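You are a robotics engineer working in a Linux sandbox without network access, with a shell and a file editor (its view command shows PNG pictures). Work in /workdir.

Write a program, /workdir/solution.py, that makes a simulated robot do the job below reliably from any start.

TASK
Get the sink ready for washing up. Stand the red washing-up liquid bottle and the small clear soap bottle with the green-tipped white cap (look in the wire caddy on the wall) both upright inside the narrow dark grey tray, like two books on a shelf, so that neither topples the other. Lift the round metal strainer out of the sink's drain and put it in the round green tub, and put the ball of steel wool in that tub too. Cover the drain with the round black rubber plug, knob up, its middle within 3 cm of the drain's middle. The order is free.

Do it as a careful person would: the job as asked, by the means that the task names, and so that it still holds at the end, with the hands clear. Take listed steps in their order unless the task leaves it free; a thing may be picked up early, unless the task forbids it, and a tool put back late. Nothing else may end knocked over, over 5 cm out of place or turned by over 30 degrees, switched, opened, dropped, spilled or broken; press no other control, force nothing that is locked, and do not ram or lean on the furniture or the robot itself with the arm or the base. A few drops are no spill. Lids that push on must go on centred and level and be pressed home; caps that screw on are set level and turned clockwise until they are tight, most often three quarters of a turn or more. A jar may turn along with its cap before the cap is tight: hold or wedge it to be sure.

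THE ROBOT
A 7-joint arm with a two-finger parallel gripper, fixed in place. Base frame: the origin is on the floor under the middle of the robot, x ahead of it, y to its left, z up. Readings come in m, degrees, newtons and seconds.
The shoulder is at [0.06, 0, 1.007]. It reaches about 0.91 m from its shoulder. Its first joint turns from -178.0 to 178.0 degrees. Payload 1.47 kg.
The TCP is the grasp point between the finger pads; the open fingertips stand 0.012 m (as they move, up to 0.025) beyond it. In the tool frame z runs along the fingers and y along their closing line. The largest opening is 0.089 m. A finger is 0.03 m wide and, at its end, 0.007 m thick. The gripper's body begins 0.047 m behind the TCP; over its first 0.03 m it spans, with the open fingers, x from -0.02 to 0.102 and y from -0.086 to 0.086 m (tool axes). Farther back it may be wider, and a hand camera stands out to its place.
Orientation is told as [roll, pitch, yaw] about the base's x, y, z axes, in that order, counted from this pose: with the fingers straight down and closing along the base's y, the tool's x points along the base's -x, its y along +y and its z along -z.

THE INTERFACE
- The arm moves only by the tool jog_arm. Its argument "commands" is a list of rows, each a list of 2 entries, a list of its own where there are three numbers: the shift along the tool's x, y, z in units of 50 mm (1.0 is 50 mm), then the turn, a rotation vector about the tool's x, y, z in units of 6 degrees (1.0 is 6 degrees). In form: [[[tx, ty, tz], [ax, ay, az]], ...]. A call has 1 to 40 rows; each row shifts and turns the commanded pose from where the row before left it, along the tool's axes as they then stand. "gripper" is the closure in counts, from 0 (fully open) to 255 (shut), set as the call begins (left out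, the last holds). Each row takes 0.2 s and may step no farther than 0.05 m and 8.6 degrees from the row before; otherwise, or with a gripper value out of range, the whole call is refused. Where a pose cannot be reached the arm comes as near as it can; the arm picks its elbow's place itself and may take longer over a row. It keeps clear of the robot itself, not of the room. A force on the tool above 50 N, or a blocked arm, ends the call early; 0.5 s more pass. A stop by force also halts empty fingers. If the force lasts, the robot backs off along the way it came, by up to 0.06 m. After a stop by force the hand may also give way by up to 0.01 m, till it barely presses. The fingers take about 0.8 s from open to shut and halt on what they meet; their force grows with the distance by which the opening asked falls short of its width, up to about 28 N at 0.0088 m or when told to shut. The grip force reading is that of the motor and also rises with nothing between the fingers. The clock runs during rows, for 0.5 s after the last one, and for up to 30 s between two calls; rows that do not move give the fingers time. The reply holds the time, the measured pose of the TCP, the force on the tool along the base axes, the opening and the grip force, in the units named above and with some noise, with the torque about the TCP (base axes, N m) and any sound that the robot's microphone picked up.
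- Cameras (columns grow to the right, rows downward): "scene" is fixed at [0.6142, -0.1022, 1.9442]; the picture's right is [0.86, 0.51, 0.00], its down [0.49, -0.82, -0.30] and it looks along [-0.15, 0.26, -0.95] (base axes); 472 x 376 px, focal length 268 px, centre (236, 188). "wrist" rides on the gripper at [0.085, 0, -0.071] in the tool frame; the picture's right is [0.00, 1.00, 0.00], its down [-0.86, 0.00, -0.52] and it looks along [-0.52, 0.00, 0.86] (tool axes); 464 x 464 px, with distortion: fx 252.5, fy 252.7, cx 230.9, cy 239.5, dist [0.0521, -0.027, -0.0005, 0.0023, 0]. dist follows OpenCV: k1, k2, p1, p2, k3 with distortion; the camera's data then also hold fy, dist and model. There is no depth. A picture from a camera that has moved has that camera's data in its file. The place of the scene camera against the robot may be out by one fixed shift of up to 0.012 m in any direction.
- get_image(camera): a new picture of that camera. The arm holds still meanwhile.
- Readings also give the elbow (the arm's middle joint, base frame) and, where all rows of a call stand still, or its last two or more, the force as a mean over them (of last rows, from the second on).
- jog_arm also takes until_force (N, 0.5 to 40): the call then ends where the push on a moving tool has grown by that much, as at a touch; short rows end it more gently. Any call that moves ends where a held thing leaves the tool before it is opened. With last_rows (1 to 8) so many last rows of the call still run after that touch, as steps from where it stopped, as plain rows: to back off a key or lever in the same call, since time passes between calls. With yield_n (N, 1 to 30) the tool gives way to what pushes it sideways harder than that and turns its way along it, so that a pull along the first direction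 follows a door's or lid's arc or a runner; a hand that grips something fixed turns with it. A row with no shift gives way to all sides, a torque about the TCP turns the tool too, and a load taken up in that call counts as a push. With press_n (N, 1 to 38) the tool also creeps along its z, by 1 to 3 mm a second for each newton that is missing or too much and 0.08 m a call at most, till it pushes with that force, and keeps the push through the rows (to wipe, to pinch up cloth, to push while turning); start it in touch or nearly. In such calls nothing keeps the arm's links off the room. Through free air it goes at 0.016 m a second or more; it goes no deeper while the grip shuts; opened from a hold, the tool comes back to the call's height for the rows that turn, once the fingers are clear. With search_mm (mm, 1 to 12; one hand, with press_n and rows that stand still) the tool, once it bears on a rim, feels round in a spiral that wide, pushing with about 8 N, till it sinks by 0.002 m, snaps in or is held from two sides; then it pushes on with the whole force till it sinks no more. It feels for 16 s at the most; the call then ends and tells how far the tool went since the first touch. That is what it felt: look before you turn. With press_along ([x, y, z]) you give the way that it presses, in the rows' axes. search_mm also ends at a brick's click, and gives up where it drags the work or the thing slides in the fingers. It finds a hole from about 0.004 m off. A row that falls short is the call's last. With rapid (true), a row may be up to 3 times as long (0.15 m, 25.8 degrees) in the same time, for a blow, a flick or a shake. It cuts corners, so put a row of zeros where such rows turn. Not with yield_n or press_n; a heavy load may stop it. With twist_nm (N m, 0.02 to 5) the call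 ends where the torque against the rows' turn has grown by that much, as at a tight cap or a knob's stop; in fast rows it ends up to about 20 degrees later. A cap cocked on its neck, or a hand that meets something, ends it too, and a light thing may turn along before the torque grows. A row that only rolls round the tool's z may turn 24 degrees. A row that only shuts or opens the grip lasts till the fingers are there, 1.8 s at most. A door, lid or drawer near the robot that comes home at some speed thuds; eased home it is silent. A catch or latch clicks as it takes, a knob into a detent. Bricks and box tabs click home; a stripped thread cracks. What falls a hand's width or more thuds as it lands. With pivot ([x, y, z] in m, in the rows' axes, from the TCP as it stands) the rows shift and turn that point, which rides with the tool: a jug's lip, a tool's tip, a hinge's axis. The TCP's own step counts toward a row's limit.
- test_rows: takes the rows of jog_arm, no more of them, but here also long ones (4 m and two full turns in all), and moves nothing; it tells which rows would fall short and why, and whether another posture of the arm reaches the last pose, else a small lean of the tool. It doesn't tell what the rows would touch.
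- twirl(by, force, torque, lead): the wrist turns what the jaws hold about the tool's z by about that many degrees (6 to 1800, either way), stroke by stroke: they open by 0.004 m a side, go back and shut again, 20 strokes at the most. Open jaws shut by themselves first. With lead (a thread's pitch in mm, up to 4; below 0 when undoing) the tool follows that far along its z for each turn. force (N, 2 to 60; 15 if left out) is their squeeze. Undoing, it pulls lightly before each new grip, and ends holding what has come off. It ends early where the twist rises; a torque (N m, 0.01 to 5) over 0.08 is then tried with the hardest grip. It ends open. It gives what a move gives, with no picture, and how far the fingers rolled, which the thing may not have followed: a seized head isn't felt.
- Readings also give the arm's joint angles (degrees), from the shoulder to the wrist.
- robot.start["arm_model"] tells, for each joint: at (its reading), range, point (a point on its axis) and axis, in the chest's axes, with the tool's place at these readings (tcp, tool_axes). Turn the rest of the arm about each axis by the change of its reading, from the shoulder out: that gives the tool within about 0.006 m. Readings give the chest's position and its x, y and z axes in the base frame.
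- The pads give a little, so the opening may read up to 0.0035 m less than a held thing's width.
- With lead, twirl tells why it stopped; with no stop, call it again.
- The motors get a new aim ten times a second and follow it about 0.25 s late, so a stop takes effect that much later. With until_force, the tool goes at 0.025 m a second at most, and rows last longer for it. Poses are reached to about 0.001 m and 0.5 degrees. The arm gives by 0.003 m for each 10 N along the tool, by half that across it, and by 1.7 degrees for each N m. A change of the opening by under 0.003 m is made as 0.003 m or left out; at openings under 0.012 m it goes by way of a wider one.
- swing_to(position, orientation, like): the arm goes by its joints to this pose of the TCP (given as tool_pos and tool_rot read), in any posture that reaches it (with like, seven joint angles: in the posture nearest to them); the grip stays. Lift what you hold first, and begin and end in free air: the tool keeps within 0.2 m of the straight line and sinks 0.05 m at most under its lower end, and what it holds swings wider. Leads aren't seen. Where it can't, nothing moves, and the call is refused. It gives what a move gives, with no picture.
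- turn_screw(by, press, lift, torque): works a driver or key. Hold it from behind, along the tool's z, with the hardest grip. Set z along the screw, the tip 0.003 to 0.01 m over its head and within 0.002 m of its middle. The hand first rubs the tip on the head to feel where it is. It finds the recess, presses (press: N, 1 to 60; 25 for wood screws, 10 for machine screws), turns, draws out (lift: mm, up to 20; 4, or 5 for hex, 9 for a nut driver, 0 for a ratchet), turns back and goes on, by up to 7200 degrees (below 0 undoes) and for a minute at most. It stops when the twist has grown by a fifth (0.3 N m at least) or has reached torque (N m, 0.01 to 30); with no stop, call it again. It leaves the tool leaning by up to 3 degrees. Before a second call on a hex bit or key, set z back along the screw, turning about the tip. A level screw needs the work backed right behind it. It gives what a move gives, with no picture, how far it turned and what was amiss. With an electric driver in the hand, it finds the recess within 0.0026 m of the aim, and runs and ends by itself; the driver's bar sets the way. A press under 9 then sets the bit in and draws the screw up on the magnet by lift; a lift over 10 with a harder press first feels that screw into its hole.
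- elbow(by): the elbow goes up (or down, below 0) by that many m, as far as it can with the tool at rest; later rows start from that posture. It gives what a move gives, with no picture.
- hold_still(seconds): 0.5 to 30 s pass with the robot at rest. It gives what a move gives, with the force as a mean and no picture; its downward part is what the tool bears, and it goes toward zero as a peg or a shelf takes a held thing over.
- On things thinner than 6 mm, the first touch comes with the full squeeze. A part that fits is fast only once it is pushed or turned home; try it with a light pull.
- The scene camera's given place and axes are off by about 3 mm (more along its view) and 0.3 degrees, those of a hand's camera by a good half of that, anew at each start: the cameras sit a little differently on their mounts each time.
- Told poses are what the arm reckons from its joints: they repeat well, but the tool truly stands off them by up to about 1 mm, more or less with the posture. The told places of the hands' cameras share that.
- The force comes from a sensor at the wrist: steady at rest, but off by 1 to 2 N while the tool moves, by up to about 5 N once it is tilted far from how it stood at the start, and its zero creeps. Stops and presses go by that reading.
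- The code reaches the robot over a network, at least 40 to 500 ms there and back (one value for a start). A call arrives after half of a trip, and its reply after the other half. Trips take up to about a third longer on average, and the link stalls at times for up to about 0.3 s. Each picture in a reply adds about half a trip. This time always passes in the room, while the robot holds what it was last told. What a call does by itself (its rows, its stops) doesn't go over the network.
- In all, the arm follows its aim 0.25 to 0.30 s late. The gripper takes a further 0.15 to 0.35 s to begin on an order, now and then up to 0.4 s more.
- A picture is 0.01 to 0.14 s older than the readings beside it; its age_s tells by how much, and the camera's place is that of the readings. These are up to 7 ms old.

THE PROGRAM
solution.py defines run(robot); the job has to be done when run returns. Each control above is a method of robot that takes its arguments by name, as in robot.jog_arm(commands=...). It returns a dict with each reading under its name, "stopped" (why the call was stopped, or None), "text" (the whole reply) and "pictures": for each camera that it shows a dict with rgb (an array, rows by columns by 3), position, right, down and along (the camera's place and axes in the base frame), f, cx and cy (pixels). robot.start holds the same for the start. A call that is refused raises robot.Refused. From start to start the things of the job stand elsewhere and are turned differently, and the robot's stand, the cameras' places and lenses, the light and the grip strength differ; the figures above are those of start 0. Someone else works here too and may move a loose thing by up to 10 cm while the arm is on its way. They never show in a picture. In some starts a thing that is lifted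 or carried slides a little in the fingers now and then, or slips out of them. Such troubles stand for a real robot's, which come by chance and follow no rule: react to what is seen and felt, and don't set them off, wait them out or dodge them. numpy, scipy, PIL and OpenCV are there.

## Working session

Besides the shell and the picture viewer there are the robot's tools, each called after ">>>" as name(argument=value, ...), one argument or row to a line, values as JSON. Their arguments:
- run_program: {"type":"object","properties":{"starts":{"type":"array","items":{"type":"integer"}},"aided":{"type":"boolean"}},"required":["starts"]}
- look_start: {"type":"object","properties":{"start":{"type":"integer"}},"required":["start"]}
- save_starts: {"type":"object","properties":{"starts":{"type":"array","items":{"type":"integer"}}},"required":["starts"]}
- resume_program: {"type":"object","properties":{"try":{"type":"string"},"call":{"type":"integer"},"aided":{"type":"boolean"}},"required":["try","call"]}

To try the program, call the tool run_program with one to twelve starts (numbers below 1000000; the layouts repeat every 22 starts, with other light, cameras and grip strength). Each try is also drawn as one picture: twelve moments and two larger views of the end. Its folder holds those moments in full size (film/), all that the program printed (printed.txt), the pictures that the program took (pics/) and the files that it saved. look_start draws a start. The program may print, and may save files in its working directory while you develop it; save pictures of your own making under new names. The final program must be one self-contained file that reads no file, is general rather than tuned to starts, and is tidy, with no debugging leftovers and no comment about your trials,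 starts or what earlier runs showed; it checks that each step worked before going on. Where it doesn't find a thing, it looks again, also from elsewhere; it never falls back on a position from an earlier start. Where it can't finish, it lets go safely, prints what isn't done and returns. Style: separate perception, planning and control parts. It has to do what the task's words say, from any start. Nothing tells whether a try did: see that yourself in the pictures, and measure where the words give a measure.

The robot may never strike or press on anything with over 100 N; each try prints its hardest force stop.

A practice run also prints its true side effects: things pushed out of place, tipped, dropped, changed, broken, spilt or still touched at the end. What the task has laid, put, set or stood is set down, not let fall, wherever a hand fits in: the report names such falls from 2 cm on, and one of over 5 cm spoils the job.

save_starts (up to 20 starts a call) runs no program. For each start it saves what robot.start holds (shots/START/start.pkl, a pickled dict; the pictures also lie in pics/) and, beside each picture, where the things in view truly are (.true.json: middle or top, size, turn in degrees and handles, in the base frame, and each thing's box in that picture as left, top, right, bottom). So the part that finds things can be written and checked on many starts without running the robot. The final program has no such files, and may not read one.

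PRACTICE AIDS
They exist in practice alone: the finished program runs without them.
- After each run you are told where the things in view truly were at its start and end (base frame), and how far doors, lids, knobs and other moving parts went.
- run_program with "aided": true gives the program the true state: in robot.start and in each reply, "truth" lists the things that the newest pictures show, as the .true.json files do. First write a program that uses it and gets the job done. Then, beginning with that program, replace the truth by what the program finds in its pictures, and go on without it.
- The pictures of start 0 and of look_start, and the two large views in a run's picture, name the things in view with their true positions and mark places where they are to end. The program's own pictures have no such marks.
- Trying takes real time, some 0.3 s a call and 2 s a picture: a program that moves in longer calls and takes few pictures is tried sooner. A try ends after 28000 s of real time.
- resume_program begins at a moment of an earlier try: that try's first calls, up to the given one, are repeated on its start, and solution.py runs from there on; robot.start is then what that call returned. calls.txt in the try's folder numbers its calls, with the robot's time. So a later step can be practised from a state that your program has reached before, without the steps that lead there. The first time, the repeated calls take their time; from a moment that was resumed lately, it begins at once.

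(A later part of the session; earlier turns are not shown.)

```bash
cd /workdir; cat src/c_planning.py
```

```text
# ======================================================================================
# Planning
# ======================================================================================

def hand_axes(azimuth, lean):
    """Tool axes with the fingers leaning from straight down to an azimuth, camera uppermost."""
    z = heading(azimuth) * np.sin(lean) - UP * np.cos(lean)
    x = heading(azimuth) * np.cos(lean) + UP * np.sin(lean)
    return np.stack([x, np.cross(z, x), z], axis=1)


def facing(axes):
    """The azimuth of tool axes whose closing line is level."""
    return float(np.arctan2(axes[0, 1], -axes[1, 1]))


def turn_between(a, b):
    return float(Rotation.from_matrix(a @ b.T).magnitude())


def between(a, b, share):
    turn = Rotation.from_matrix(b.axes @ a.axes.T).as_rotvec()
    return Pose(a.place + share * (b.place - a.place),
                Rotation.from_rotvec(share * turn).as_matrix() @ a.axes)


class Kinematics:
    """The arm's model; every method works on many postures at once."""

    def __init__(self, start):
        model = start["arm_model"]
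        chest = Pose(np.array(start["chest position"], float), np.array(start["chest axes"], float).T)
        self.rest, self.limits = np.radians(model["at"]), np.radians(model["range"])
        self.points = chest.outer(model["point"])
        self.axes = unit(np.array(model["axis"]) @ chest.axes.T)
        self.tool = Pose(chest.outer(model["tcp"]),
                         Rotation.from_matrix(chest.axes @ np.array(model["tool_axes"]).T).as_matrix())

    def azimuth(self, point):
        """The direction from the shoulder to a point."""
        return float(np.arctan2(point[1] - self.points[0, 1], point[0] - self.points[0, 0]))

    def chain(self, joints):
        """The joints' points and axes, and the tool's place and axes."""
        turn, shift = np.tile(np.eye(3), (len(joints), 1, 1)), np.zeros((len(joints), 3))
        points, axes = [], []
        for point, axis, angle in zip(self.points, self.axes, (joints - self.rest).T):
            points.append(turn @ point + shift)
            axes.append(turn @ axis)
            turn = turn @ Rotation.from_rotvec(angle[:, None] * axis).as_matrix()
            shift = points[-1] - turn @ point
        return np.stack(points, 1), np.stack(axes, 1), turn @ self.tool.place + shift, turn @ self.tool.axes

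    def pose(self, joints):
        _, _, places, axes = self.chain(joints[None])
        return Pose(places[0], axes[0])

    def solve(self, poses):
        """Elbow-up postures for tool poses, and which of them truly reach their pose."""
        places, goals = np.array([p.place for p in poses]), np.array([p.axes for p in poses])
        joints = np.tile(np.radians([0.0, 15, 0, 100, 0, 50, 0]), (len(poses), 1))
        joints[:, 0] = [self.azimuth(p.outer([0, 0, -0.24])) for p in poses]
        joints[:, 6] = 0.8 * wrap(joints[:, 0] - [facing(axes) for axes in goals])
        unwanted = np.array([0, 0, 0.35, 0, 0.12, 0, 0.03])
        for count in range(45):
            points, axes, place, turn = self.chain(joints)
            twist = Rotation.from_matrix(goals @ turn.transpose(0, 2, 1)).as_rotvec()
            miss = np.concatenate([places - place, 0.25 * twist], axis=1)
            jacobian = np.concatenate([np.cross(axes, place[:, None] - points), 0.25 * axes], axis=2)
            inverse = jacobian @ np.linalg.inv(jacobian.transpose(0, 2, 1) @ jacobian + 1e-4 * np.eye(6))
            relax = -unwanted * joints * (2.0 if count < 36 else 0.0)
            rest = miss - np.einsum("nij,ni->nj", jacobian, relax)
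            step = relax + np.einsum("nij,nj->ni", inverse, rest)
            step *= np.minimum(1, 0.3 / (np.abs(step).max(axis=1, keepdims=True) + 1e-9))
            joints = np.clip(joints + step, self.limits[:, 0] + 8 * DEG, self.limits[:, 1] - 8 * DEG)
            joints[:, 3] = np.maximum(joints[:, 3], 36 * DEG)
        return joints, np.linalg.norm(miss, axis=1) < 5e-4

    def spheres(self, joints, extra):
        """Balls that fill the arm, and further ones (x, y, z, radius) that ride with the tool."""
        points, axes, place, turn = self.chain(joints)
        elbow, wrist, flange = points[:, 3], points[:, 5], points[:, 6]
        forearm = wrist - 0.14 * axes[:, 4]
        balls = [(elbow + d * axes[:, 3], 0.06) for d in (-0.06, 0.02)]
        balls += [(elbow + share * (forearm - elbow), 0.055) for share in (0.35, 0.7, 1.0)]
        balls += [(wrist - d * axes[:, 4] - 0.06 * axes[:, 5], 0.04) for d in (0.05, 0.1)]
        balls += [(wrist + d * axes[:, 5], 0.049) for d in (-0.065, -0.035, 0.0, 0.03)]
        balls += [(flange + d * axes[:, 6], 0.045) for d in (-0.115, -0.075, -0.035, 0.005, 0.04)]
        centres = np.concatenate([np.stack([centre for centre, _ in balls], axis=1),
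                                  np.einsum("nij,kj->nki", turn, extra[:, :3]) + place[:, None]], axis=1)
        return centres, np.concatenate([[radius for _, radius in balls], extra[:, 3]])


def hand_balls(opening, fingers=True, load=None):
    """Balls (x, y, z, radius) in the tool's frame that fill the hand, its camera and its load."""
    balls = [(0.085, 0, -0.075, 0.028), (0.06, 0, -0.1, 0.03)]
    for side in (-1, 1):
        balls += [(0, side * 0.018, -0.07, 0.026), (0, side * (opening / 4 + 0.046), -0.058, 0.019)]
        if fingers:
            balls += [(0, side * (opening / 2 + 0.01), -0.025, 0.018)]
            balls += [(x, side * (opening / 2 + 0.003), fingertip(opening) - 0.008, 0.009)
                      for x in (-0.008, 0.008)]
    if load:
        shape = SHAPES[load.name]
        radius = min(shape.height / 2, shape.half[1], 0.012)
        for z in np.linspace(radius, max(shape.height - radius, radius), 1 + int(shape.height / 0.035)):
            for way in np.arange(8) * np.pi / 4:
                spot = heading(way) * [*(shape.half - radius), 0] + z * UP
                balls.append((*load.pose.outer(spot), radius + 0.002))
    return np.array(balls)


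class Obstacles:
    """The fixed kitchen and the loose things, as boxes, rods and upright tubes."""

    def __init__(self, room, things):
        self.room, self.things = room, things
        x0, x1, y0, y1 = BASIN
        front, wall = WORKTOP[0], 0.255
        blocks = np.array([
            (front, x0, -2, 2, 0, COUNTER_Z + 0.003), (x1 - 0.015, wall, -2, 2, 0, COUNTER_Z + 0.003),
            (front, wall, -2, y0 + 0.015, 0, COUNTER_Z), (front, wall, y1 - 0.015, 2, 0, COUNTER_Z),
            (front, wall, -2, 2, 0, DRAIN_Z - 0.005),           # the basin's floor
            (wall, 1, -2, 2, 0, 1.07), (0.29, 1, -2, 2, 0, 3),  # wall and window
            (0.25, 1, 0.16, 2, 0, 3), (0.25, 1, -2, -0.28, 0, 3),   # curtains
            (0.163, wall, 0.008, 0.26, 0.9, CADDY_RAIL_Z),      # caddy
            (0.165, 0.2, -0.33, -0.215, 1.03, 1.31),            # towel
            (0.058, 0.2, -0.595, -0.345, 0.8, 0.87),            # utensil holder: pan
            (0.095, 0.2, -0.595, -0.345, 0.8, 1.05),            # utensil holder: rack
            (0.19, wall, -0.69, -0.31, 0.8, 1.08),              # cutting board
            (-0.33, 0.0, -0.93, -0.865, 0.8, 0.885),            # bottle brush
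            (-0.12, wall, -1.5, -0.97, 0.8, 0.96),              # dish rack
            (0.12, 0.22, 0.1, 0.27, 0.8, 0.86),                 # soap dish
            (-0.15, wall, 0.45, 1.2, 0.8, 1.1),                 # pots and paper roll
        ], float)
        self.boxes = [(Pose(block.reshape(3, 2).mean(axis=1)), np.diff(block.reshape(3, 2)).ravel() / 2)
                      for block in blocks]
        self.rods = [
            ((0.17, -2, 1.3), (0.17, 2, 1.3), 0.012),                   # rail
            ((0.155, 0.145, 1.135), (0.165, 0.135, 1.32), 0.024),       # hanging brush
            ((0.163, -0.128, 0.97), (0.163, -0.128, 1.06), 0.033),      # mixer
            ((0.163, -0.128, 1.075), (0.095, -0.187, 1.088), 0.018),    # its lever
            ((0.21, -0.21, 1.01), (0.21, -0.05, 1.01), 0.03),           # its pipes
            ((0.163, -0.128, 0.965), (0.03, -0.245, 0.985), 0.018),     # spout
            ((0.02, -0.252, 0.975), (0.02, -0.252, 0.915), 0.022),      # its outlet
            ((0.135, 0.26, 0.83), (0.135, 0.26, 0.91), 0.035),          # filter tap
            ((0.138, 0.257, 0.93), (0.08, 0.195, 0.99), 0.02),          # its neck
            ((0.08, 0.195, 0.99), (0.05, 0.168, 0.96), 0.02),           # its outlet
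            ((0.08, -0.67, 0.94), (0.14, -0.67, 0.94), 0.02),           # colander's handle
        ]
        self.tubes = [((*COLANDER, z), -1, radius, 0.95 - z)
                      for z, radius in ((0.82, 0.1), (0.86, 0.118), (0.915, 0.135))]
        for name, pose in things.items():
            shape, pose = SHAPES[name], room.inverse() @ pose
            if shape.is_round:
                self.tubes.append((pose.place, 0.07 if name == "tub" else -1, shape.half[0], shape.height))
            else:
                height = shape.sections[-2, 0] if name in CAPS else shape.height
                self.boxes.append((pose @ Pose(UP * height / 2), np.array([*shape.half, height / 2])))
            if name == "plug":
                self.tubes.append((pose.place, -1, 0.02, 0.031))        # its knob
            if name in CAPS:
                self.rods.append((pose.outer(UP * height), pose.outer(UP * (CAPS[name].height - 0.012)), 0.02))

    def without(self, *names):
        return Obstacles(self.room, {k: pose for k, pose in self.things.items() if k not in names})

    def distance(self, points, counter=True):
        """From each point to the nearest obstacle; below 0 inside one."""
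        points = self.room.inner(points)
        least = np.full(points.shape[:-1], np.inf)
        excesses = [np.abs(pose.inner(points)) - half for pose, half in self.boxes[0 if counter else 5:]]
        for foot, inner, outer, height in self.tubes:
            offset = points - foot
            radius = np.linalg.norm(offset[..., :2], axis=-1)
            excesses.append(np.stack([np.maximum(inner - radius, radius - outer),
                                      np.abs(offset[..., 2] - height / 2) - height / 2], axis=-1))
        for excess in excesses:
            least = np.minimum(least, np.linalg.norm(np.maximum(excess, 0), axis=-1)
                               + np.minimum(excess.max(axis=-1), 0))
        for a, b, radius in self.rods:
            along, offset = np.subtract(b, a), points - a
            share = np.clip(offset @ along / (along @ along), 0, 1)
            least = np.minimum(least, np.linalg.norm(offset - share[..., None] * along, axis=-1) - radius)
        return least


@dataclass(frozen=True)
class Grip:
    """How a thing is taken from above."""
    low: float          # the fingers' lowest corner, above the thing's foot
    bite: float         # the middle of the held part, above that corner
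    width: float        # of the held part
    held: tuple         # the least and most opening that tells it is held
    opening: float      # on the way in
    release: float      # opening when letting go
    lift: float         # straight up, to get it clear
    leans: tuple        # degrees, the most liked first
    knacks: tuple = ()  # for tight spots: degrees to tip the hand sideways, and how far to stop short
    along: float = 0.0  # on a lying bottle, from its foot to the held part


GRIPS = {
    "soap": Grip(0.090, 0.011, 0.032, (0.018, 0.042), 0.064, 0.052, 0.074, (37, 42, 48)),
    "red": Grip(0.188, 0.008, 0.031, (0.024, 0.038), 0.070, 0.056, 0.095, (25, 20, 30, 15, 36, 8)),
    "wool": Grip(0.003, 0.012, 0.050, (0.012, 0.056), 0.076, 0.058, 0.060,
                 (20, 25, 15, 30, 8, 35, 41, 48, 55, 62, 68),
                 ((-14, 0), (14, 0), (0, 0.012), (-14, 0.012), (14, 0.012), (-21, 0.008), (21, 0.008))),
    "strainer": Grip(0.005, 0.016, 0.008, (0.003, 0.013), 0.032, 0.024, 0.065, (15, 20, 10, 25, 30, 35)),
    "plug": Grip(0.014, 0.011, 0.017, (0.008, 0.026), 0.058, 0.040, 0.040, (8, 0, 15, 22)),
}
LYING_GRIPS = {
    "soap": Grip(0.005, 0.016, 0.032, (0.018, 0.042), 0.060, 0.052, 0.04,
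                 (-25, -15, 0, 15, 25, 35, 45), along=0.104),
    "red": Grip(0.008, 0.017, 0.078, (0.066, 0.083), 0.089, 0.089, 0.04, (-20, -10, 0, 10, 20), along=0.125),
}
BELLY_GRIP = Grip(0.003, 0.014, 0.070, (0.036, 0.076), 0.089, 0.089, 0.05,       # soap, cap down in the drain
                  (0, -10, 10, -20, 20, -30, 30), along=0.04)
HOVER = 0.075
SKIM = 0.03         # height at which a bottle is drawn back from the counter's edge
LEG_COST = 0.5


@dataclass(frozen=True)
class Load:
    """A thing in the hand, its pose in the tool's frame, and the grip on it."""
    name: str
    pose: Pose
    grip: Grip


def grip_for(name, pose):
    if not pose.lies:
        return GRIPS[name]
    is_sunk = name == "soap" and pose.outer(LYING_GRIPS[name].along * UP)[2] < BASIN_Z + 0.012
    return BELLY_GRIP if is_sunk else LYING_GRIPS[name]


def grasp_pose(grip, thing, azimuth, lean, roll=0.0, short=0.0):
    """The tool pose that has a thing's held part in the middle of the pads."""
    if lean < 0:
        return grasp_pose(grip, thing, azimuth + np.pi, -lean) @ Pose.level(0, 0, 0, np.pi)
    if thing.lies:
        azimuth += wrap(thing.bearing - azimuth, np.pi)
        thing = Pose(thing.outer(grip.along * UP) - (grip.low + grip.bite) * UP)
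    axes, slope = hand_axes(azimuth, lean), max(np.tan(lean), 1e-6)
    near, far = -grip.bite * slope, min(grip.bite / slope, 0.03 / np.cos(lean) - grip.bite * slope)
    corner = thing.place + grip.low * UP - heading(azimuth) * ((near + far) / 2 + short)
    if roll:
        axes = Rotation.from_rotvec(roll * heading(azimuth)).as_matrix() @ axes
        corner = corner + abs(np.sin(roll)) * 0.44 * grip.opening * UP
    return Pose(corner - axes @ [-0.015, 0, fingertip(grip.width)], axes)


def approach_pose(grip, grasp):
    """Where the hand waits and looks before it goes in; the soap is come at from the front."""
    return grasp.shifted(-0.06 * grasp.axes[:, 2] + 0.02 * UP if grip is GRIPS["soap"] else HOVER * UP)


@dataclass(frozen=True)
class Goal:
    """Where a thing is to be set down."""
    pose: Pose
    rise: float             # the way in begins so far above it
    cost: float = 0.0
    beyond: float = 0.0     # the wool goes so much farther, as the hand faces


class Planner:
    """Chooses grasps, places to look from, and ways between poses."""

    def __init__(self, start, mount):
        self.arm = Kinematics(start)
        self.mount = mount      # the wrist camera's pose in the tool's frame

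    def clearance(self, joints, obstacles, balls):
        centres, radii = self.arm.spheres(joints, balls)
        return (obstacles.distance(centres) - radii).min(axis=1)

    def strain(self, poses, obstacles, balls):
        """A cost for each tool pose: high near obstacles or the arm's limits, inf where it can't be."""
        joints, reached = self.arm.solve(poses)
        gap = self.clearance(joints, obstacles, balls)
        cost = (3 * np.maximum(1 - gap / 0.035, 0) ** 2
                + np.maximum(60 * DEG - joints[:, 3], 0) ** 2 / (20 * DEG) ** 2
                + np.maximum(joints[:, 3] - 150 * DEG, 0) ** 2 / (15 * DEG) ** 2
                + joints ** 2 @ [0, 0, 0.3, 0, 0.15, 0, 0.05])
        return np.where(reached & (gap > 0.002), cost, np.inf)

    def stroke_strain(self, pairs, obstacles, opening):
        """The cost of short straight strokes, each given by its two ends."""
        cost = self.strain([pose for pair in pairs for pose in pair], obstacles,
                           hand_balls(opening, fingers=False))
        return cost.reshape(-1, 2).max(axis=1)

    def setting_poses(self, name, held, goal):
        """Tool poses that bring a held thing to a goal; the wool may be set down at any lean."""
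        azimuths = self.arm.azimuth(goal.pose.place) + np.arange(-60, 61, 15) * DEG
        if name == "wool":
            middle = held.outer(GRIPS[name].low * UP + GRIPS[name].bite * UP)
            tools = [grasp_pose(GRIPS[name], goal.pose, azimuth, lean * DEG)
                     for azimuth in azimuths for lean in (10, 17, 24, 30, 36, 42)]
            return [tool.shifted(at_height(goal.pose.place - tool.outer(middle), 0)
                                 + goal.beyond * heading(facing(tool.axes))) for tool in tools]
        turns = (0.0,) if goal.pose.lies else (0.0, np.pi)
        if SHAPES[name].is_round:
            turns = azimuths - facing(goal.pose.axes @ held.axes.T)
        return [Pose(goal.pose.place, about_z(turn) @ goal.pose.axes) @ held.inverse() for turn in turns]

    def placings(self, name, helds, goals, obstacles, liked=None):
        """For each pose of a thing in the tool's frame: the cost, goal and tool pose of its best
        setting down. Tool axes near `liked` are preferred."""
        if name == "wool" and len(helds) > 1:
            return self.placings(name, helds[:1], goals, obstacles, liked) * len(helds)
        options = [(index, goal, tool) for index, held in enumerate(helds) for goal in goals
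                   for tool in self.setting_poses(name, held, goal)]
        costs = self.stroke_strain([(tool, tool.shifted(goal.rise * UP)) for _, goal, tool in options],
                                   obstacles.without(name), GRIPS[name].release)
        best = [(np.inf, None, None)] * len(helds)
        for cost, (index, goal, tool) in zip(costs, options):
            cost += goal.cost + (0 if liked is None else turn_between(liked, tool.axes))
            if cost < best[index][0]:
                best[index] = (cost, goal, tool)
        return best

    def transfer(self, name, goals, obstacles):
        """The cost and the (azimuth, lean, roll, short) of the best grasp from which a goal can be reached."""
        options = [self.best_grasp(name, goals, obstacles, [(0, 0)])]
        if options[0][0] > 3 and (knacks := grip_for(name, obstacles.things[name]).knacks):
            options.append(self.best_grasp(name, goals, obstacles, knacks))
        return min(options, key=lambda option: option[0])

    def best_grasp(self, name, goals, obstacles, knacks):
        thing = obstacles.things[name]
        grip, around = grip_for(name, thing), obstacles.without(name)
        azimuths = self.arm.azimuth(thing.place) + np.arange(-120, 121, 10) * DEG
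        if thing.lies:
            azimuths, around = thing.bearing + np.array([0, np.pi]), obstacles
        slopes = [(lean, *knack) for lean in grip.leans for knack in knacks]
        ways = [(azimuth, lean * DEG, roll * DEG, short) for lean, roll, short in slopes for azimuth in azimuths]
        grasps = [grasp_pose(grip, thing, *way) for way in ways]
        costs = np.maximum(*(self.stroke_strain(
            [(grasp, end(grasp)) for grasp in grasps], around, opening) for end, opening in (
                (lambda grasp: approach_pose(grip, grasp), grip.opening),
                (lambda grasp: grasp.shifted(grip.lift * UP), grip.width))))
        costs += np.repeat([0.06 * grip.leans.index(lean) + abs(roll) / 12 + 200 * short
                            for lean, roll, short in slopes], len(azimuths))
        chosen = np.flatnonzero(np.isfinite(costs))
        if SHAPES[name].is_round:
            chosen = np.argmin(costs.reshape(len(slopes), -1), axis=1) + len(azimuths) * np.arange(len(slopes))
        if len(chosen) == 0:
            return np.inf, None
        placings = self.placings(name, [grasps[k].inverse() @ thing for k in chosen], goals, obstacles)
        totals = costs[chosen] + [placing[0] for placing in placings]
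        best = int(np.argmin(totals))
        return totals[best], ways[chosen[best]] if np.isfinite(totals[best]) else None

    def sequence(self, names, room, things):
        """The best order for moving some things, and the end of the tray for the soap (1 or -1)."""
        def cost(order, side):
            placed, total = dict(things), 0.3 * order.index("wool") if "wool" in order else 0.0
            for rank, name in enumerate(order):
                if {name, HOLDERS[name]} - {None} <= set(placed):
                    goals = goals_for(name, placed, room, side)
                    total += min(self.transfer(name, goals, Obstacles(room, placed))[0], 30 - 2 * rank)
                    placed[name] = goals[0].pose
            return total

        last = [name for name in ("strainer", "plug") if name in names]
        orders = [order for order in permutations(name for name in names if name not in last)
                  if [name for name in order if name in CAPS] != ["red", "soap"]]
        options = list(product(orders, (1, -1) if set(CAPS) <= set(names) else (1,)))
        order, side = min(options, key=lambda option: cost(*option)) if len(options) > 1 else options[0]
        return [*order, *last], side

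    def vantage(self, target, distance, obstacles, balls, slant=0.0, turn=0.0):
        """A tool pose that shows a point from about `slant` off straight above, or None.

        `turn` is the liked azimuth, counted from the arm's own direction.
        """
        sight = Rotation.from_rotvec([0, 10 * DEG, 0]).apply(self.mount.axes[:, 2])
        poses, costs = [], []
        for swing, far, lean in product(np.arange(-45, 46, 15) * DEG, (1.0, 0.85, 1.2, 1.45),
                                        np.arange(10, 81, 7) * DEG):
            axes = hand_axes(self.arm.azimuth(target) + turn + swing, lean)
            way = axes @ sight
            poses.append(Pose(target - far * distance * way - axes @ self.mount.place, axes))
            costs.append(((np.arccos(-way[2]) - slant) / (22 * DEG)) ** 2 + (swing / (40 * DEG)) ** 2
                         + (np.log(far) / 0.3) ** 2)
        costs = costs + self.strain(poses, obstacles, balls)
        return poses[np.argmin(costs)] if np.isfinite(costs.min()) else None

    def standoff(self, above, rim, obstacles, balls):
        """A pose short of `above` from which the camera sees past the load to a holder's rim."""
        back = -heading(facing(above.axes))
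        poses, costs = [], []
        for far, rise in product((0.03, 0.05, 0.07, 0.09, 0.12), (0.02, 0.05, 0.09)):
            poses.append(above.shifted(far * back + rise * UP))
            x, y, depth = (poses[-1] @ self.mount).inner(rim).T
            cut_off = np.maximum(np.abs(x), np.abs(y)) > 0.85 * depth
            behind_hand = y > np.maximum(0.1 * depth, 0.7 * np.abs(x))
            costs.append(((far - 0.07) / 0.035) ** 2 + 8 * rise + 8 * np.mean(cut_off | behind_hand))
        costs = costs + self.strain(poses, obstacles, balls)
        return poses[np.argmin(costs)] if np.isfinite(costs.min()) else above

    def inland(self, tool, rise, obstacles, balls):
        """Where a load can be drawn, low over the counter and back from its edge, to be raised by `rise`."""
        room = obstacles.room
        ends = [tool.shifted(far * heading(room.yaw + turn * DEG))
                for far in (0.04, 0.07, 0.1, 0.13, 0.16) for turn in (-40, -20, 0, 20, 40)]
        joints, reached = self.arm.solve([pose for end in ends for pose in (
            *(between(tool, end, share) for share in np.linspace(0.125, 1, 8)), end.shifted(rise * UP))])
        free = (reached & (self.clearance(joints, obstacles, balls) > 0.02)).reshape(len(ends), -1).all(axis=1)
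        return min([tool, *compress(ends, free)], key=lambda end: (
            apart(end.place, tool.place) + 4 * max(WORKTOP[0] + 0.19 - room.inner(end.place)[0], 0)))

    def route(self, joints, tool, goal, obstacles, balls, load=None):
        """Postures to swing through, one after the other, to a tool pose; None if there is no way."""
        aside = np.cross(UP, unit(goal.place - tool.place + 1e-6))
        top = max(tool.place[2], goal.place[2])
        stops = [end.shifted(rise * UP - back * heading(self.arm.azimuth(end.place)))
                 for end in (tool, goal) for rise, back in product((0, 0.04, 0.09, 0.16, 0.24), (0, 0.08))
                 if rise or back]
        for share, shift, z in product((0.25, 0.5, 0.75), (-0.12, 0, 0.12), (0.98, 1.08, 1.18, top)):
            middle = between(tool, goal, share)
            stops.append(Pose(at_height(middle.place + shift * aside, z), middle.axes))
        postures, reached = self.arm.solve([goal] + stops)
        if not reached[0]:
            return None
        reached[1:] &= self.clearance(postures[1:], obstacles, balls) > 0.02
        nodes = np.vstack([joints, postures[reached]])
        least_gap = min(0.008, self.clearance(nodes[:2], obstacles, balls).min() - 0.006)

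        def leg_costs(legs, count=None):
            a, b = nodes[np.transpose(legs)]
            count = count or 6 + int(np.abs(b - a).max() / (2.5 * DEG))
            return self.leg_costs(a, b, count, obstacles, balls, load, least_gap)

        if leg_costs([(0, 1)])[0] < joint_travel(nodes[0], nodes[1]) + 2 * LEG_COST:
            return nodes[1:2]
        legs = np.transpose(np.triu_indices(len(nodes), 1))
        costs, checked = np.full((len(nodes),) * 2, np.inf), set()
        costs[tuple(legs.T)] = leg_costs(legs, 3)
        while path := shortest_path(costs):
            fresh = [leg for leg in map(tuple, np.sort([path[:-1], path[1:]], axis=0).T) if leg not in checked]
            if not fresh:
                return nodes[path[1:]]
            checked.update(fresh)
            costs[tuple(np.transpose(fresh))] = leg_costs(fresh)
        return None

    def leg_costs(self, a, b, count, obstacles, balls, load, least_gap):
        """What swings between postures cost in travel, near misses, and tilting or baring a load."""
        joints = np.linspace(a, b, count)
        once, again = np.unique(joints.reshape(-1, 7).round(6), axis=0, return_inverse=True)
        again = again.reshape(count, -1)
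        gap = self.clearance(once, obstacles, balls)[again]
        places, axes = (values[again] for values in self.arm.chain(once)[2:])
        risk = 60 * np.maximum(1 - gap / 0.04, 0) ** 2
        if load:
            ups = axes[..., 2, :]
            wobble = np.linalg.norm(ups - np.linspace(ups[0], ups[-1], count), axis=-1)
            overhang = WORKTOP[0] + 0.06 - obstacles.room.inner(places)[..., 0]
            risk += 2 * (wobble / (5 * DEG)) ** 2 + 150 * np.maximum(overhang, 0)
            risk += 15 * np.maximum(places[..., 2] - COUNTER_Z - 0.1, 0)
        steps = np.linalg.norm(np.diff(places, axis=0), axis=-1) + 0.002
        costs = LEG_COST + joint_travel(a, b) + np.sum(steps * (risk[1:] + risk[:-1]) / 2, axis=0)
        sinks = places[..., 2].min(axis=0) < places[[0, -1], :, 2].min(axis=0) - 0.04
        return np.where(sinks | (gap.min(axis=0) < least_gap), np.inf, costs)


def joint_travel(a, b):
    return np.linalg.norm((a - b) * [2, 2, 1, 1.5, 0.5, 0.7, 0.4], axis=-1)


def shortest_path(costs):
    """The cheapest chain of nodes from node 0 to node 1, or None."""
    totals, before = dijkstra(np.where(np.isfinite(costs), costs, 0), directed=False, indices=0,
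                              return_predecessors=True)
    if not np.isfinite(totals[1]):
        return None
    path = [1]
    while path[0] != 0:
        path.insert(0, int(before[path[0]]))
    return path


def goals_for(name, things, room, side):
    """Where a thing may be set down. `side` (1 or -1) tells the soap's end of the tray."""
    if name == "plug":
        return [Goal(Pose(at_height(room.place, DRAIN_Z)), 0.05)]
    if name in CAPS:
        tray, other = things["tray"], things.get("red" if name == "soap" else "soap")
        way = room.axes[:, 1] * (side if name == "soap" else -side)
        if other and stands_in("tray", tray, other.place):
            way = tray.place - other.place
        along = np.copysign(0.05 if name == "soap" else 0.044, way @ tray.axes[:, 0])
        place = at_height(tray.outer([along, 0, 0]), TRAY_FLOOR_Z)
        return [Goal(Pose(place, about_z(tray.yaw)), 0.094)]
    tub = at_height(things["tub"].place, TUB_FLOOR_Z)
    if name == "wool":
        return [Goal(Pose(tub + high * UP), 0.078 - high, cost + 100 * high, beyond)
                for beyond, cost in ((0.031, 0), (0.015, 1.5), (0.0, 2.5)) for high in (0, 0.009)]
    wool = things.get("wool")
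    away = at_height(tub - wool.place, 0) if wool and stands_in("tub", things["tub"], wool.place) else 0 * UP
    return [Goal(Pose(tub + share * away * min(0.5, 0.014 / (np.linalg.norm(away) + 1e-9))), 0.076, 1 - share)
            for share in (1, 0)]


def parking_goals(name, obstacles):
    """Free places on the worktop, well back from its edge, to stand a thing for a while."""
    x0, x1, y0, y1 = WORKTOP
    yaw = obstacles.things.get("tray", obstacles.room).yaw
    spots = obstacles.room.outer([(x, y, COUNTER_Z) for x in np.arange(x0 + 0.08, x1, 0.03)
                                  for y in np.arange(y0 + 0.08, y1 - 0.08, 0.03)])
    margins = obstacles.without(name).distance(spots + 0.01 * UP, counter=False) - SHAPES[name].half[0]
    turns = (0,) if SHAPES[name].is_round else (0, 45, -45, 90)
    return [Goal(Pose(spots[k], about_z(yaw + turn * DEG)), 0.04, abs(turn) / 90 + max(1 - margins[k] / 0.05, 0))
            for k in np.argsort(-margins)[:12] if margins[k] > 0.012 for turn in turns]


def laying_goals(name, room):
    """Places in the basin where a bottle that lies awkwardly can be laid, to be taken up better."""
    return [Goal(laid(name, room.outer([-0.125, along * (MARKS[name] - CAPS[name].height / 2), BASIN_Z]),
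                      room.yaw + along * np.pi / 2), 0.04) for along in (1, -1)]
```

```bash
cd /workdir; cat src/a_model.py src/d_control.py
```

```text
"""Gets the sink ready for washing up.

Both bottles are stood in the tray, the steel wool and the strainer go into the tub, and the plug
covers the drain. The file has five parts: what the things and the kitchen measure, perception,
planning, control, and the job that ties them together. Lengths are in m, angles in radians.
"""
from collections import Counter
from contextlib import suppress
from copy import copy
from dataclasses import dataclass, field, replace
from itertools import compress, permutations, product

import cv2
import numpy as np
from scipy.sparse.csgraph import dijkstra
from scipy.spatial.transform import Rotation

# ======================================================================================
# Shapes and sizes
# ======================================================================================

UP = np.array([0.0, 0.0, 1.0])
DEG = np.pi / 180

COUNTER_Z = 0.82
BASIN_Z = 0.66
DRAIN_Z = 0.654
STRAINER_SEAT_Z = 0.616
CADDY_Z = 0.943
CADDY_RAIL_Z = 1.003
TRAY_FLOOR_Z = COUNTER_Z + 0.004
TUB_FLOOR_Z = COUNTER_Z + 0.005

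# Rectangles (x from, x to, y from, y to) about the drain; x runs to the wall, y along it.
SINK_RIM = (-0.270, 0.198, -0.318, 0.318)
BASIN = (-0.237, 0.160, -0.266, 0.266)
BASIN_FLOOR = (-0.19, 0.11, -0.21, 0.21)
WORKTOP = (-0.333, 0.12, -0.862, -0.28)     # from the sink to the bottle brush
CADDY = (0.165, 0.255, 0.0, 0.25)
COLANDER = (0.107, -0.819)                  # its middle


def about_z(angle):
    cos, sin = np.cos(angle), np.sin(angle)
    return np.array([[cos, -sin, 0.0], [sin, cos, 0.0], [0.0, 0.0, 1.0]])


def heading(angle):
    return np.array([np.cos(angle), np.sin(angle), 0.0])


def wrap(angle, period=2 * np.pi):
    return (angle + period / 2) % period - period / 2


def unit(vectors):
    return vectors / np.maximum(np.linalg.norm(vectors, axis=-1, keepdims=True), 1e-12)


def at_height(point, z):
    return np.array([point[0], point[1], z])


def apart(a, b):
    """The level distance between two points."""
    return float(np.hypot(a[0] - b[0], a[1] - b[1]))


def within(point, rectangle, margin=0.0):
    x0, x1, y0, y1 = rectangle
    return x0 - margin <= point[0] <= x1 + margin and y0 - margin <= point[1] <= y1 + margin


@dataclass(frozen=True)
class Pose:
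    """A place and three axes (the columns of `axes`). A thing's place is the middle of its foot."""
    place: np.ndarray
    axes: np.ndarray = field(default_factory=lambda: np.eye(3))

    @classmethod
    def level(cls, x, y, z, yaw=0.0):
        return cls(np.array([x, y, z], float), about_z(yaw))

    @property
    def yaw(self):
        return float(np.arctan2(self.axes[1, 0], self.axes[0, 0]))

    @property
    def tilt(self):
        return float(np.arccos(np.clip(self.axes[2, 2], -1, 1)))

    @property
    def lies(self):
        return self.tilt > 30 * DEG

    @property
    def bearing(self):
        """The azimuth to which the top of a lying thing points."""
        return float(np.arctan2(self.axes[1, 2], self.axes[0, 2]))

    def outer(self, points):
        return np.asarray(points, float) @ self.axes.T + self.place

    def inner(self, points):
        return (np.asarray(points, float) - self.place) @ self.axes

    def shifted(self, by):
        return Pose(self.place + by, self.axes)

    def inverse(self):
        return Pose(-self.place @ self.axes, self.axes.T)

    def __matmul__(self, other):
        return Pose(self.outer(other.place), self.axes @ other.axes)


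class Shape:
    """A stack of oval sections (height, half length, half width), told apart by a picture cue."""

    def __init__(self, sections, cue, contrast, squareness=2.0):
        self.sections = np.array(sections, float)
        self.cue, self.contrast = cue, contrast
        self.height = self.sections[-1, 0]
        self.half = self.sections[:, 1:].max(axis=0)
        self.is_round = bool(np.allclose(*self.half))
        turn = np.linspace(0, 2 * np.pi, 48, endpoint=False)
        ring = np.stack([np.cos(turn), np.sin(turn)], axis=1)
        ring /= (np.abs(ring) ** squareness).sum(axis=1, keepdims=True) ** (1 / squareness)
        self.rings = np.array([np.c_[ring * [a, b], np.full(len(ring), z)] for z, a, b in sections])
        tangent = (np.roll(ring, -1, axis=0) - np.roll(ring, 1, axis=0)) * self.half
        self.normals = unit(np.c_[tangent[:, 1], -tangent[:, 0]])
        self.points = self.rings.reshape(-1, 3)


SHAPES = {
    "tray": Shape([(0.0, 0.101, 0.026), (0.082, 0.112, 0.0335)], "slate", 0.35, squareness=9),
    "tub": Shape([(0.0, 0.064, 0.064), (0.064, 0.076, 0.076)], "green", 0.12),
    "plug": Shape([(0.0, 0.058, 0.058), (0.003, 0.058, 0.058)], "dark", 0.35),
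    "wool": Shape([(0.003, 0.015, 0.015), (0.015, 0.025, 0.025), (0.027, 0.015, 0.015)],
                  "wiry", 0.25),
    "strainer": Shape([(0.0, 0.033, 0.033), (0.025, 0.0485, 0.0485)], "grey", 0.12),
    "red": Shape([(0.0, 0.036, 0.022), (0.008, 0.039, 0.025), (0.15, 0.039, 0.025),
                  (0.168, 0.034, 0.022), (0.184, 0.016, 0.015)], "red", 0.16, squareness=2.6),
    "soap": Shape([(0.0, 0.033, 0.019), (0.005, 0.035, 0.021), (0.066, 0.035, 0.021),
                   (0.085, 0.019, 0.017)], "grey", 0.05, squareness=2.3),
}
RED_CAP = Shape([(0.187, 0.0155, 0.0155), (0.206, 0.0155, 0.0155)], "white", 0.3)
SOAP_CAP = Shape([(0.088, 0.019, 0.019), (0.1, 0.017, 0.017), (0.113, 0.0115, 0.0115),
                  (0.122, 0.007, 0.007), (0.125, 0.002, 0.002)], "white", 0.3)
SOAP_TIP = Shape([(0.113, 0.0112, 0.0112), (0.118, 0.0098, 0.0098), (0.122, 0.0068, 0.0068),
                  (0.125, 0.002, 0.002)], "green", 0.15)
CAPS = {"red": RED_CAP, "soap": SOAP_CAP}
MARKS = {"red": 0.092, "soap": 0.12}       # a bottle is looked for by this point of its axis
HOLDERS = {"wool": "tub", "soap": "tray", "red": "tray", "strainer": "tub", "plug": None}

FULL_OPENING = 0.089


def bulk(name):
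    """Points all over a thing and its cap, in its own frame."""
    return np.vstack([shape.points for shape in (SHAPES[name], CAPS.get(name)) if shape])


def lying_axes(bearing, pitch=0.0):
    """The axes of a bottle on its flat side, with its top pointing to a bearing and raised by `pitch`."""
    across, way = heading(bearing + np.pi / 2), np.cos(pitch) * heading(bearing) + np.sin(pitch) * UP
    return np.stack([across, np.cross(way, across), way], axis=1)


def laid(name, spot, bearing):
    """The pose of a bottle that lies flat with its mark over a spot."""
    return Pose(spot + SHAPES[name].half[1] * UP - MARKS[name] * heading(bearing), lying_axes(bearing))


def footing(name, pose):
    """The spot on which a thing stands, or over which a lying bottle has its mark."""
    if name not in CAPS or not pose.lies:
        return pose.place
    mark = pose.outer(MARKS[name] * UP)
    return at_height(mark, COUNTER_Z if mark[2] > COUNTER_Z else BASIN_Z)


def stands_in(holder, pose, point):
    """Whether a point is over the floor of the tray or the tub that has this pose."""
    x, y, _ = pose.inner(point)
    return abs(x) < 0.085 and abs(y) < 0.02 if holder == "tray" else np.hypot(x, y) < 0.06


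def fingertip(opening):
    """How far the fingertips stand beyond the TCP; they advance as the grip closes."""
    return 0.025 - 0.012 * (opening / FULL_OPENING) ** 3


# ======================================================================================
# Control
# ======================================================================================

class Setback(Exception):
    """A step didn't work; the job takes stock and tries again."""


class Arm:
    """The robot's calls in terms of poses, with its newest readings."""

    FINGERS_DOWN = np.diag([-1.0, 1.0, -1.0])
    STILL = [[0.0, 0.0, 0.0], [0.0, 0.0, 0.0]]
    MOST_ROWS = 40
    TOUCH = 3.0     # N

    def __init__(self, robot):
        self.robot, self.load, self.dropped = robot, None, None
        self._read(robot.start)
        wrist = View(robot.start["pictures"]["wrist"])
        self.mount = self.tool.inverse() @ Pose(wrist.eye, wrist.axes)

    def _read(self, reply):
        turn = Rotation.from_euler("xyz", reply["tool_rot"], degrees=True).as_matrix()
        self.tool = Pose(np.array(reply["tool_pos"], float), turn @ self.FINGERS_DOWN)
        self.joints = np.radians(reply["joint angles"])
        self.opening = float(np.clip(reply["grip_width"], 0, FULL_OPENING))
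        self.force = np.array(reply["wrist_force"], float)
        self.stopped = reply.get("stopped")

    def _moved(self, reply):
        """Takes in a move's readings; a load that has left the fingers is a setback."""
        self._read(reply)
        if self.load and (not self.holds(self.load.grip) or "left" in (self.stopped or "")):
            self.load, self.dropped = None, self.load
            raise Setback(f"the {self.dropped.name} slipped")

    def holds(self, grip):
        least, most = grip.held
        return least <= self.opening <= most

    def look_round(self):
        return View(self.robot.get_image(camera="scene")["pictures"]["scene"])

    def look(self):
        view = View(self.robot.get_image(camera="wrist")["pictures"]["wrist"])
        view.hide_hand(self.tool, self.opening)
        return view

    def swing(self, pose, joints):
        """Goes by the joints to a pose; False if the robot refuses."""
        angles = Rotation.from_matrix(pose.axes @ self.FINGERS_DOWN).as_euler("xyz", degrees=True)
        try:
            reply = self.robot.swing_to(position=pose.place.tolist(), orientation=angles.tolist(),
                                        like=np.degrees(joints).tolist())
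        except self.robot.Refused:
            return False
        self._moved(reply)
        if self.stopped:
            raise Setback("the arm was stopped on its way")
        return True

    def slide(self, goal, step=0.02, touch=None):
        """Goes straight to a pose in rows of `step`; False if something stops it on the way."""
        start = self.tool
        count = int(np.ceil(max(np.linalg.norm(goal.place - start.place) / step,
                                turn_between(goal.axes, start.axes) / (4 * DEG), 1)))
        poses = [between(start, goal, k / count) for k in range(count + 1)]
        rows = [[(a.inner(b.place) / 0.05).tolist(),
                 (Rotation.from_matrix(a.axes.T @ b.axes).as_rotvec() / (6 * DEG)).tolist()]
                for a, b in zip(poses, poses[1:])]
        guard = {} if touch is None else {"until_force": touch}
        for first in range(0, count, self.MOST_ROWS):
            try:
                self._moved(self.robot.jog_arm(commands=rows[first:first + self.MOST_ROWS], **guard))
            except self.robot.Refused as refusal:
                raise Setback("the arm refuses the move") from refusal
            if self.stopped:
                return False
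        return True

    def feel(self, goal, slow=0.012):
        """Goes straight to a pose, slowly over the last stretch; False at a touch on the way."""
        gap = np.linalg.norm(goal.place - self.tool.place)
        if gap > slow + 0.003 and not self.slide(between(self.tool, goal, 1 - slow / gap), 0.004, self.TOUCH):
            return False
        return self.slide(goal, 0.0015, self.TOUCH)

    def set_opening(self, opening):
        closure = int(round(255 * (1 - opening / FULL_OPENING)))
        self._read(self.robot.jog_arm(commands=[self.STILL] * 6, gripper=closure))


class Pilot:
    """Takes the arm from pose to pose, clear of all that is known to stand about."""

    def __init__(self, arm, planner, scene):
        self.arm, self.planner, self.scene = arm, planner, scene

    def obstacles(self):
        return Obstacles(self.scene.room, self.scene.things)

    def balls(self):
        return hand_balls(self.arm.opening, load=self.arm.load)

    def go(self, pose):
        postures = self.planner.route(self.arm.joints, self.arm.tool, pose, self.obstacles(),
                                      self.balls(), self.arm.load)
        if postures is None:
            raise Setback("there is no free way")
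        for joints in postures:
            self._swing(joints)

    def _swing(self, joints, splits=2):
        if not self.arm.swing(self.planner.arm.pose(joints), joints):
            if splits == 0:
                raise Setback("the arm refuses the way")
            self._swing((self.arm.joints + joints) / 2, splits - 1)
            self._swing(joints, splits - 1)

    def look_at(self, point, distance, slant=0.0, turn=0.0):
        pose = self.planner.vantage(point, distance, self.obstacles(), self.balls(), slant, turn)
        if pose is None:
            raise Setback("there is no place to look from")
        self.go(pose)
        return self.arm.look()
```

```bash
cd /workdir; cat dev/common.py; cat dev/mw.py; cat dev/hook.py | head -150; ls runs/023_start6
```

```text
import sys,glob,pickle,json,time
import numpy as np, cv2
np.set_printoptions(suppress=True,precision=4,linewidth=160)
def load_src(parts='abcde'):
    import types
    m=types.ModuleType('sol'); sys.modules['sol']=m
    for f in sorted(glob.glob('/workdir/src/*.py')):
        if f.split('/')[-1][0] in parts: exec(compile(open(f).read(),f,'exec'),m.__dict__)
    return m
NAMES={'washing-up liquid bottle':'red','dish soap bottle':'soap','drain strainer':'strainer','small plastic tub':'tub','steel scourer':'wool','sink plug':'plug','door tray':'tray','plug hole':'drain'}
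def truth_of(S,things):
    out={}
    for t in things:
        if t['name'] in NAMES:
            n=NAMES[t['name']]; c=t.get('centre',t.get('top')); z=t['foot_top_z'][0] if 'foot_top_z' in t else (0.82 if n=='tray' else 0)
            out[n]=S.Pose.level(c[0],c[1],z,np.radians(t['yaw']+(90 if n=='drain' else 0)))
    return out
def start(S,s):
    d=pickle.load(open(f'/workdir/shots/{s}/start.pkl','rb'))
    return d,truth_of(S,json.load(open(f'/workdir/shots/{s}/pics/000_scene.true.json'))['things'])
def tile(ims,cols):
    h=max(i.shape[0] for i in ims); w=max(i.shape[1] for i in ims)
    ims=[cv2.copyMakeBorder(i,0,h-i.shape[0],0,w-i.shape[1],0) for i in ims]
    while len(ims)%cols: ims.append(ims[0]*0)
    return np.vstack([np.hstack(ims[i:i+cols]) for i in range(0,len(ims),cols)])
def shot(S,run,n):
    d=glob.glob('/workdir/runs/%s*'%run)[0]
    r=pickle.load(open(f'{d}/v{n:03d}.pkl','rb')) if isinstance(n,int) else pickle.load(open(n,'rb'))
    return unpack(S,r)
def unpack(S,r):
    r['tool']=S.Pose(*r['tool']); r['room']=r['room'] and S.Pose(*r['room']); r['things']={k:S.Pose(*p) for k,p in r['things'].items()}
    r['load']=r['load'] and S.Load(r['load'][0],S.Pose(*r['load'][1:3]),None)
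    v=S.View(r['picture'])
    if 'dist' in r['picture']: v.hide_hand(r['tool'],r['opening'])
    r['view']=v
    r['T']=truth_of(S,r['truth'] or [])
    return r
def corpus(S,pattern='0*',tags=None):
    for f in sorted(glob.glob('/workdir/runs/%s/v*.pkl'%pattern)):
        r=pickle.load(open(f,'rb'))
        if not r['truth'] or 'dist' not in r['picture'] or (tags and not any(t in r['tag'] for t in tags)): continue
        r=unpack(S,r); r['id']=f.split('/')[-2].replace('_start','_')+':'+f[-7:-4]
        if r['load']:
            for sh in (S.SHAPES[r['load'].name],S.CAPS.get(r['load'].name)):
                if sh: r['view'].hide((r['tool']@r['load'].pose).outer(sh.points),margin=8)
        r['tilt']={NAMES[t['name']]:t.get('tilt',0) for t in r['truth'] if t['name'] in NAMES}
        yield r
import sys; sys.path.insert(0,'/workdir/dev')
from common import *
from multiprocessing import Pool
S=load_src('abc')
def setup(s):
    d,T=start(S,s); room=S.Pose(S.at_height(T['drain'].place,0),T['drain'].axes)
    turn=S.Rotation.from_euler("xyz",d["tool_rot"],degrees=True).as_matrix(); tool=S.Pose(np.array(d["tool_pos"],float),turn@np.diag([-1.,1,-1]))
    w=S.View(d['pictures']['wrist']); P=S.Planner(d,tool.inverse()@S.Pose(w.eye,w.axes))
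    T={k:v for k,v in T.items() if k!='drain'}
    return P,room,T
def job(s):
    P,room,T=setup(s); rng=np.random.default_rng(s); out=[]
    done=dict(T); done['soap']=S.goals_for('soap',done,room,1)[0].pose; done['red']=S.goals_for('red',done,room,1)[0].pose
    free=S.Obstacles(room,T).without('wool')
    while len(out)<int(sys.argv[1]):
        p=T['wool'].place+rng.uniform(0.05,0.1)*S.heading(rng.uniform(0,6.283))
        if free.distance(p[None]+0.015*S.UP,counter=False)[0]<0.032: continue
        ok=0
        for k,things in enumerate((T,done)):
            things=dict(things,wool=S.Pose(p))
            c,a=P.transfer('wool',S.goals_for('wool',things,room,1),S.Obstacles(room,things))
            if a: ok=k+1; break
        out.append((s,*room.inner(p)[:2],ok,S.apart(p,[0.06,0]),c))
    return out
if __name__=='__main__':
    with Pool(2) as Q: R=np.array(sum(Q.map(job,range(22)),[]))
    np.save('/workdir/dev/mw.npy',R); print(len(R),np.bincount(R[:,3].astype(int)))
    for r in R[R[:,3]==0]: print(r[:5].round(3),'col %.3f'%S.apart(r[1:3],S.COLANDER))


# ---- development hook (not part of the final program)
import pickle as _pickle, time as _time, traceback as _tb
_NAMES={'washing-up liquid bottle':'red','dish soap bottle':'soap','drain strainer':'strainer','small plastic tub':'tub','steel scourer':'wool','sink plug':'plug','storage tray':'tray','plug hole':'drain'}
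_D=dict(n=0,truth={},t=0,shots=[],job=None)
_F=open('log.txt','w')
def _log(*a): print('%6.1f'%_D['t'],*a,flush=True,file=_F)
def _truth(r):
    for t in r.get('truth') or []:
        n=_NAMES.get(t['name'])
        if n:
            old=_D['truth'].get(n); held=_D.setdefault('held',set()); c=np.array(t.get('centre',t.get('top')))
            job=_D['job']
            if job and job.arm.load: held.add(job.arm.load.name)
            was=n in held
            if was and not (job.arm.load and job.arm.load.name==n): held.discard(n); _log('   REST',n,t.get('centre'),'tilt',t.get('tilt'))
            if old is not None and job and not was and np.linalg.norm(c-np.array(old.get('centre',old.get('top'))))>0.004: _log('   TRUTH',n,old.get('centre'),'->',t.get('centre'),'yaw',old.get('yaw'),t.get('yaw'),'tilt',t.get('tilt'))
            _D['truth'][n]=t
def _err(n,pose):
    t=_D['truth'].get(n)
    if not t: return ''
    c=np.array(t.get('centre',t.get('top'))); h=t['size'][2]/2 if len(t['size'])>2 else 0
    e=(pose.outer([0,0,h])-c)*1000
    return 'err %.1f %.1f %.1f'%tuple(e)+(' yaw %.1f'%np.degrees(wrap(pose.yaw-np.radians(t['yaw']+(90 if n=='drain' else 0)),np.pi)) if n in('red','soap','tray','drain') else '')+(' truetilt %s'%t['tilt'] if t.get('tilt') else '')
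class _Robot:
    def __init__(s,r): s.r=r; s.start=r.start; s.Refused=r.Refused; _truth(r.start)
    def __getattr__(s,k):
        f=getattr(s.r,k)
        def call(**kw):
            try: r=f(**kw)
            except s.Refused as e: _log('   REFUSED',k,str(e)[:160]); raise
            _D['t']=r.get('time',_D['t']); _truth(r)
            if k=='get_image':
                job=_D['job']; _D['n']+=1
                tag='/'.join(f.name for f in _tb.extract_stack()[:-1] if not f.name.startswith(('_','<')) and f.name not in('run','look','call','main','work','attempt','look_at'))
                _pickle.dump(dict(picture=r['pictures'][kw['camera']],truth=r.get('truth'),tag=tag,tool=(job.arm.tool.place,job.arm.tool.axes),opening=job.arm.opening,room=job.scene.room and (job.scene.room.place,job.scene.room.axes),
                    load=job.arm.load and (job.arm.load.name,job.arm.load.pose.place,job.arm.load.pose.axes),things={k:(p.place,p.axes) for k,p in job.scene.things.items()}),open('v%03d.pkl'%_D['n'],'wb'))
                _log('  pic',_D['n'],tag)
            elif r.get('stopped') or kw.get('gripper')==255 or 'sound' in r and r['sound']: _log('  ',k,r.get('tool_pos'),'w',r.get('grip_width'),'F',r.get('wrist_force'),r.get('sound',''),(r.get('stopped') or '').replace('the force on the tool changed by as much as was asked; the commanded pose now lies on the row','TOUCH')[:28 if 'as was asked' in (r.get('stopped') or '') else 250])
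            return r
        return call
def _wrap(cls,name,after):
    f=getattr(cls,name)
    def _g(self,*a,**k):
        t0=_time.process_time()
        try: r=f(self,*a,**k)
        except Setback as e: _log('SETBACK in',name,e); raise
        after(self,r,a,_time.process_time()-t0); return r
    setattr(cls,name,_g)
_ft=find_thing
def find_thing(view,name,room,rectangle,z,*a):
    s=_ft(view,name,room,rectangle,z,*a)
    _log('    find',name,'%.2f'%(rectangle[1]-rectangle[0]),'none' if s is None else 'sup %.2f vis %.2f %s'%(s.support,s.visible,_err(name,s.pose))+(' LIES' if s.pose.lies else ''))
    return s
_tc=tub_contents
def tub_contents(*a):
    r=_tc(*a); _log('    find tub contents %.3f'%r[1]); return r
_wrap(Scout,'find_kitchen',lambda j,r,a,t:_log('room',_err('drain',j.scene.room.shifted(DRAIN_Z*UP))))
_wrap(Scout,'measure_soap',lambda j,r,a,t:_log('soap',r,_err('soap',j.scene.things['soap']),'tilt %.0f'%np.degrees(j.scene.things['soap'].tilt)))
_wrap(Planner,'sequence',lambda j,r,a,t:_log('order',*r[0],r[1],'cpu %.1f'%t))
_wrap(Handler,'close_in',lambda j,r,a,t:_log('grasp',a[0],'az %.0f lean %.0f'%(np.degrees(facing(r[1].axes)-j.scene.room.yaw),np.degrees(np.arccos(-r[1].axes[2,2]))),_err(a[0],j.scene.things[a[0]])))
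_wrap(Handler,'pick',lambda j,r,a,t:_log('picked',a[0],'cpu %.1f'%t))
_wrap(Handler,'place',lambda j,r,a,t:_log('placed',a[0],'cpu %.1f'%t))
_wrap(Handler,'line_up',lambda j,r,a,t:_log('lined',a[0],'az %.0f lean %.0f'%(np.degrees(facing(r[1].axes)-j.scene.room.yaw),np.degrees(np.arccos(-r[1].axes[2,2]))),'held',_err(a[0],j.arm.tool@j.arm.load.pose),'tilt %.1f'%np.degrees((j.arm.tool@j.arm.load.pose).tilt)))
_wrap(Handler,'lower',lambda j,r,a,t:_log('lowered',r<0.035,'%.1f mm'%(1000*r)))
_wrap(Scout,'search',lambda j,r,a,t:_log('searched',a[0]))
_wrap(Scout,'inspect',lambda j,r,a,t:_log('inspected, lost:',j.scene.lost))
_wrap(Pilot,'look_at',lambda j,r,a,t:None)
_wrap(Handler,'placing',lambda j,r,a,t:r[0].rise<0.045 and _log('ASIDE',j.scene.room.inner(r[0].pose.place).round(3),'lies',r[0].pose.lies,'az %.0f lean %.0f'%(np.degrees(facing(r[1].axes)-j.scene.room.yaw),np.degrees(np.arccos(-r[1].axes[2,2])))))
def run(robot):
    job=Job(_Robot(robot)); _D['job']=job
    try: job.run()
    except Exception: _log('EXC',_tb.format_exc()[-700:]); print('EXC',_tb.format_exc()[-120:])
    _log('END cpu %.0f'%_time.process_time(),'undone',job.undone(),dict(job.tries))

_ts=slanting_soap
def slanting_soap(v,p):
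    s=_ts(v,p); _log('    turned sup %.2f vis %.2f'%(s.support,s.visible))
    return s
calls.txt
film
film.png
log.txt
pics
printed.txt
solution.py
v001.pkl
v002.pkl
v003.pkl
v004.pkl
v005.pkl
v006.pkl
v007.pkl
v008.pkl
v009.pkl
v010.pkl
v011.pkl
v012.pkl
v013.pkl
v014.pkl
v015.pkl
v016.pkl
v017.pkl
v018.pkl
v019.pkl
v020.pkl
v021.pkl
v022.pkl
v023.pkl
v024.pkl
v025.pkl
```

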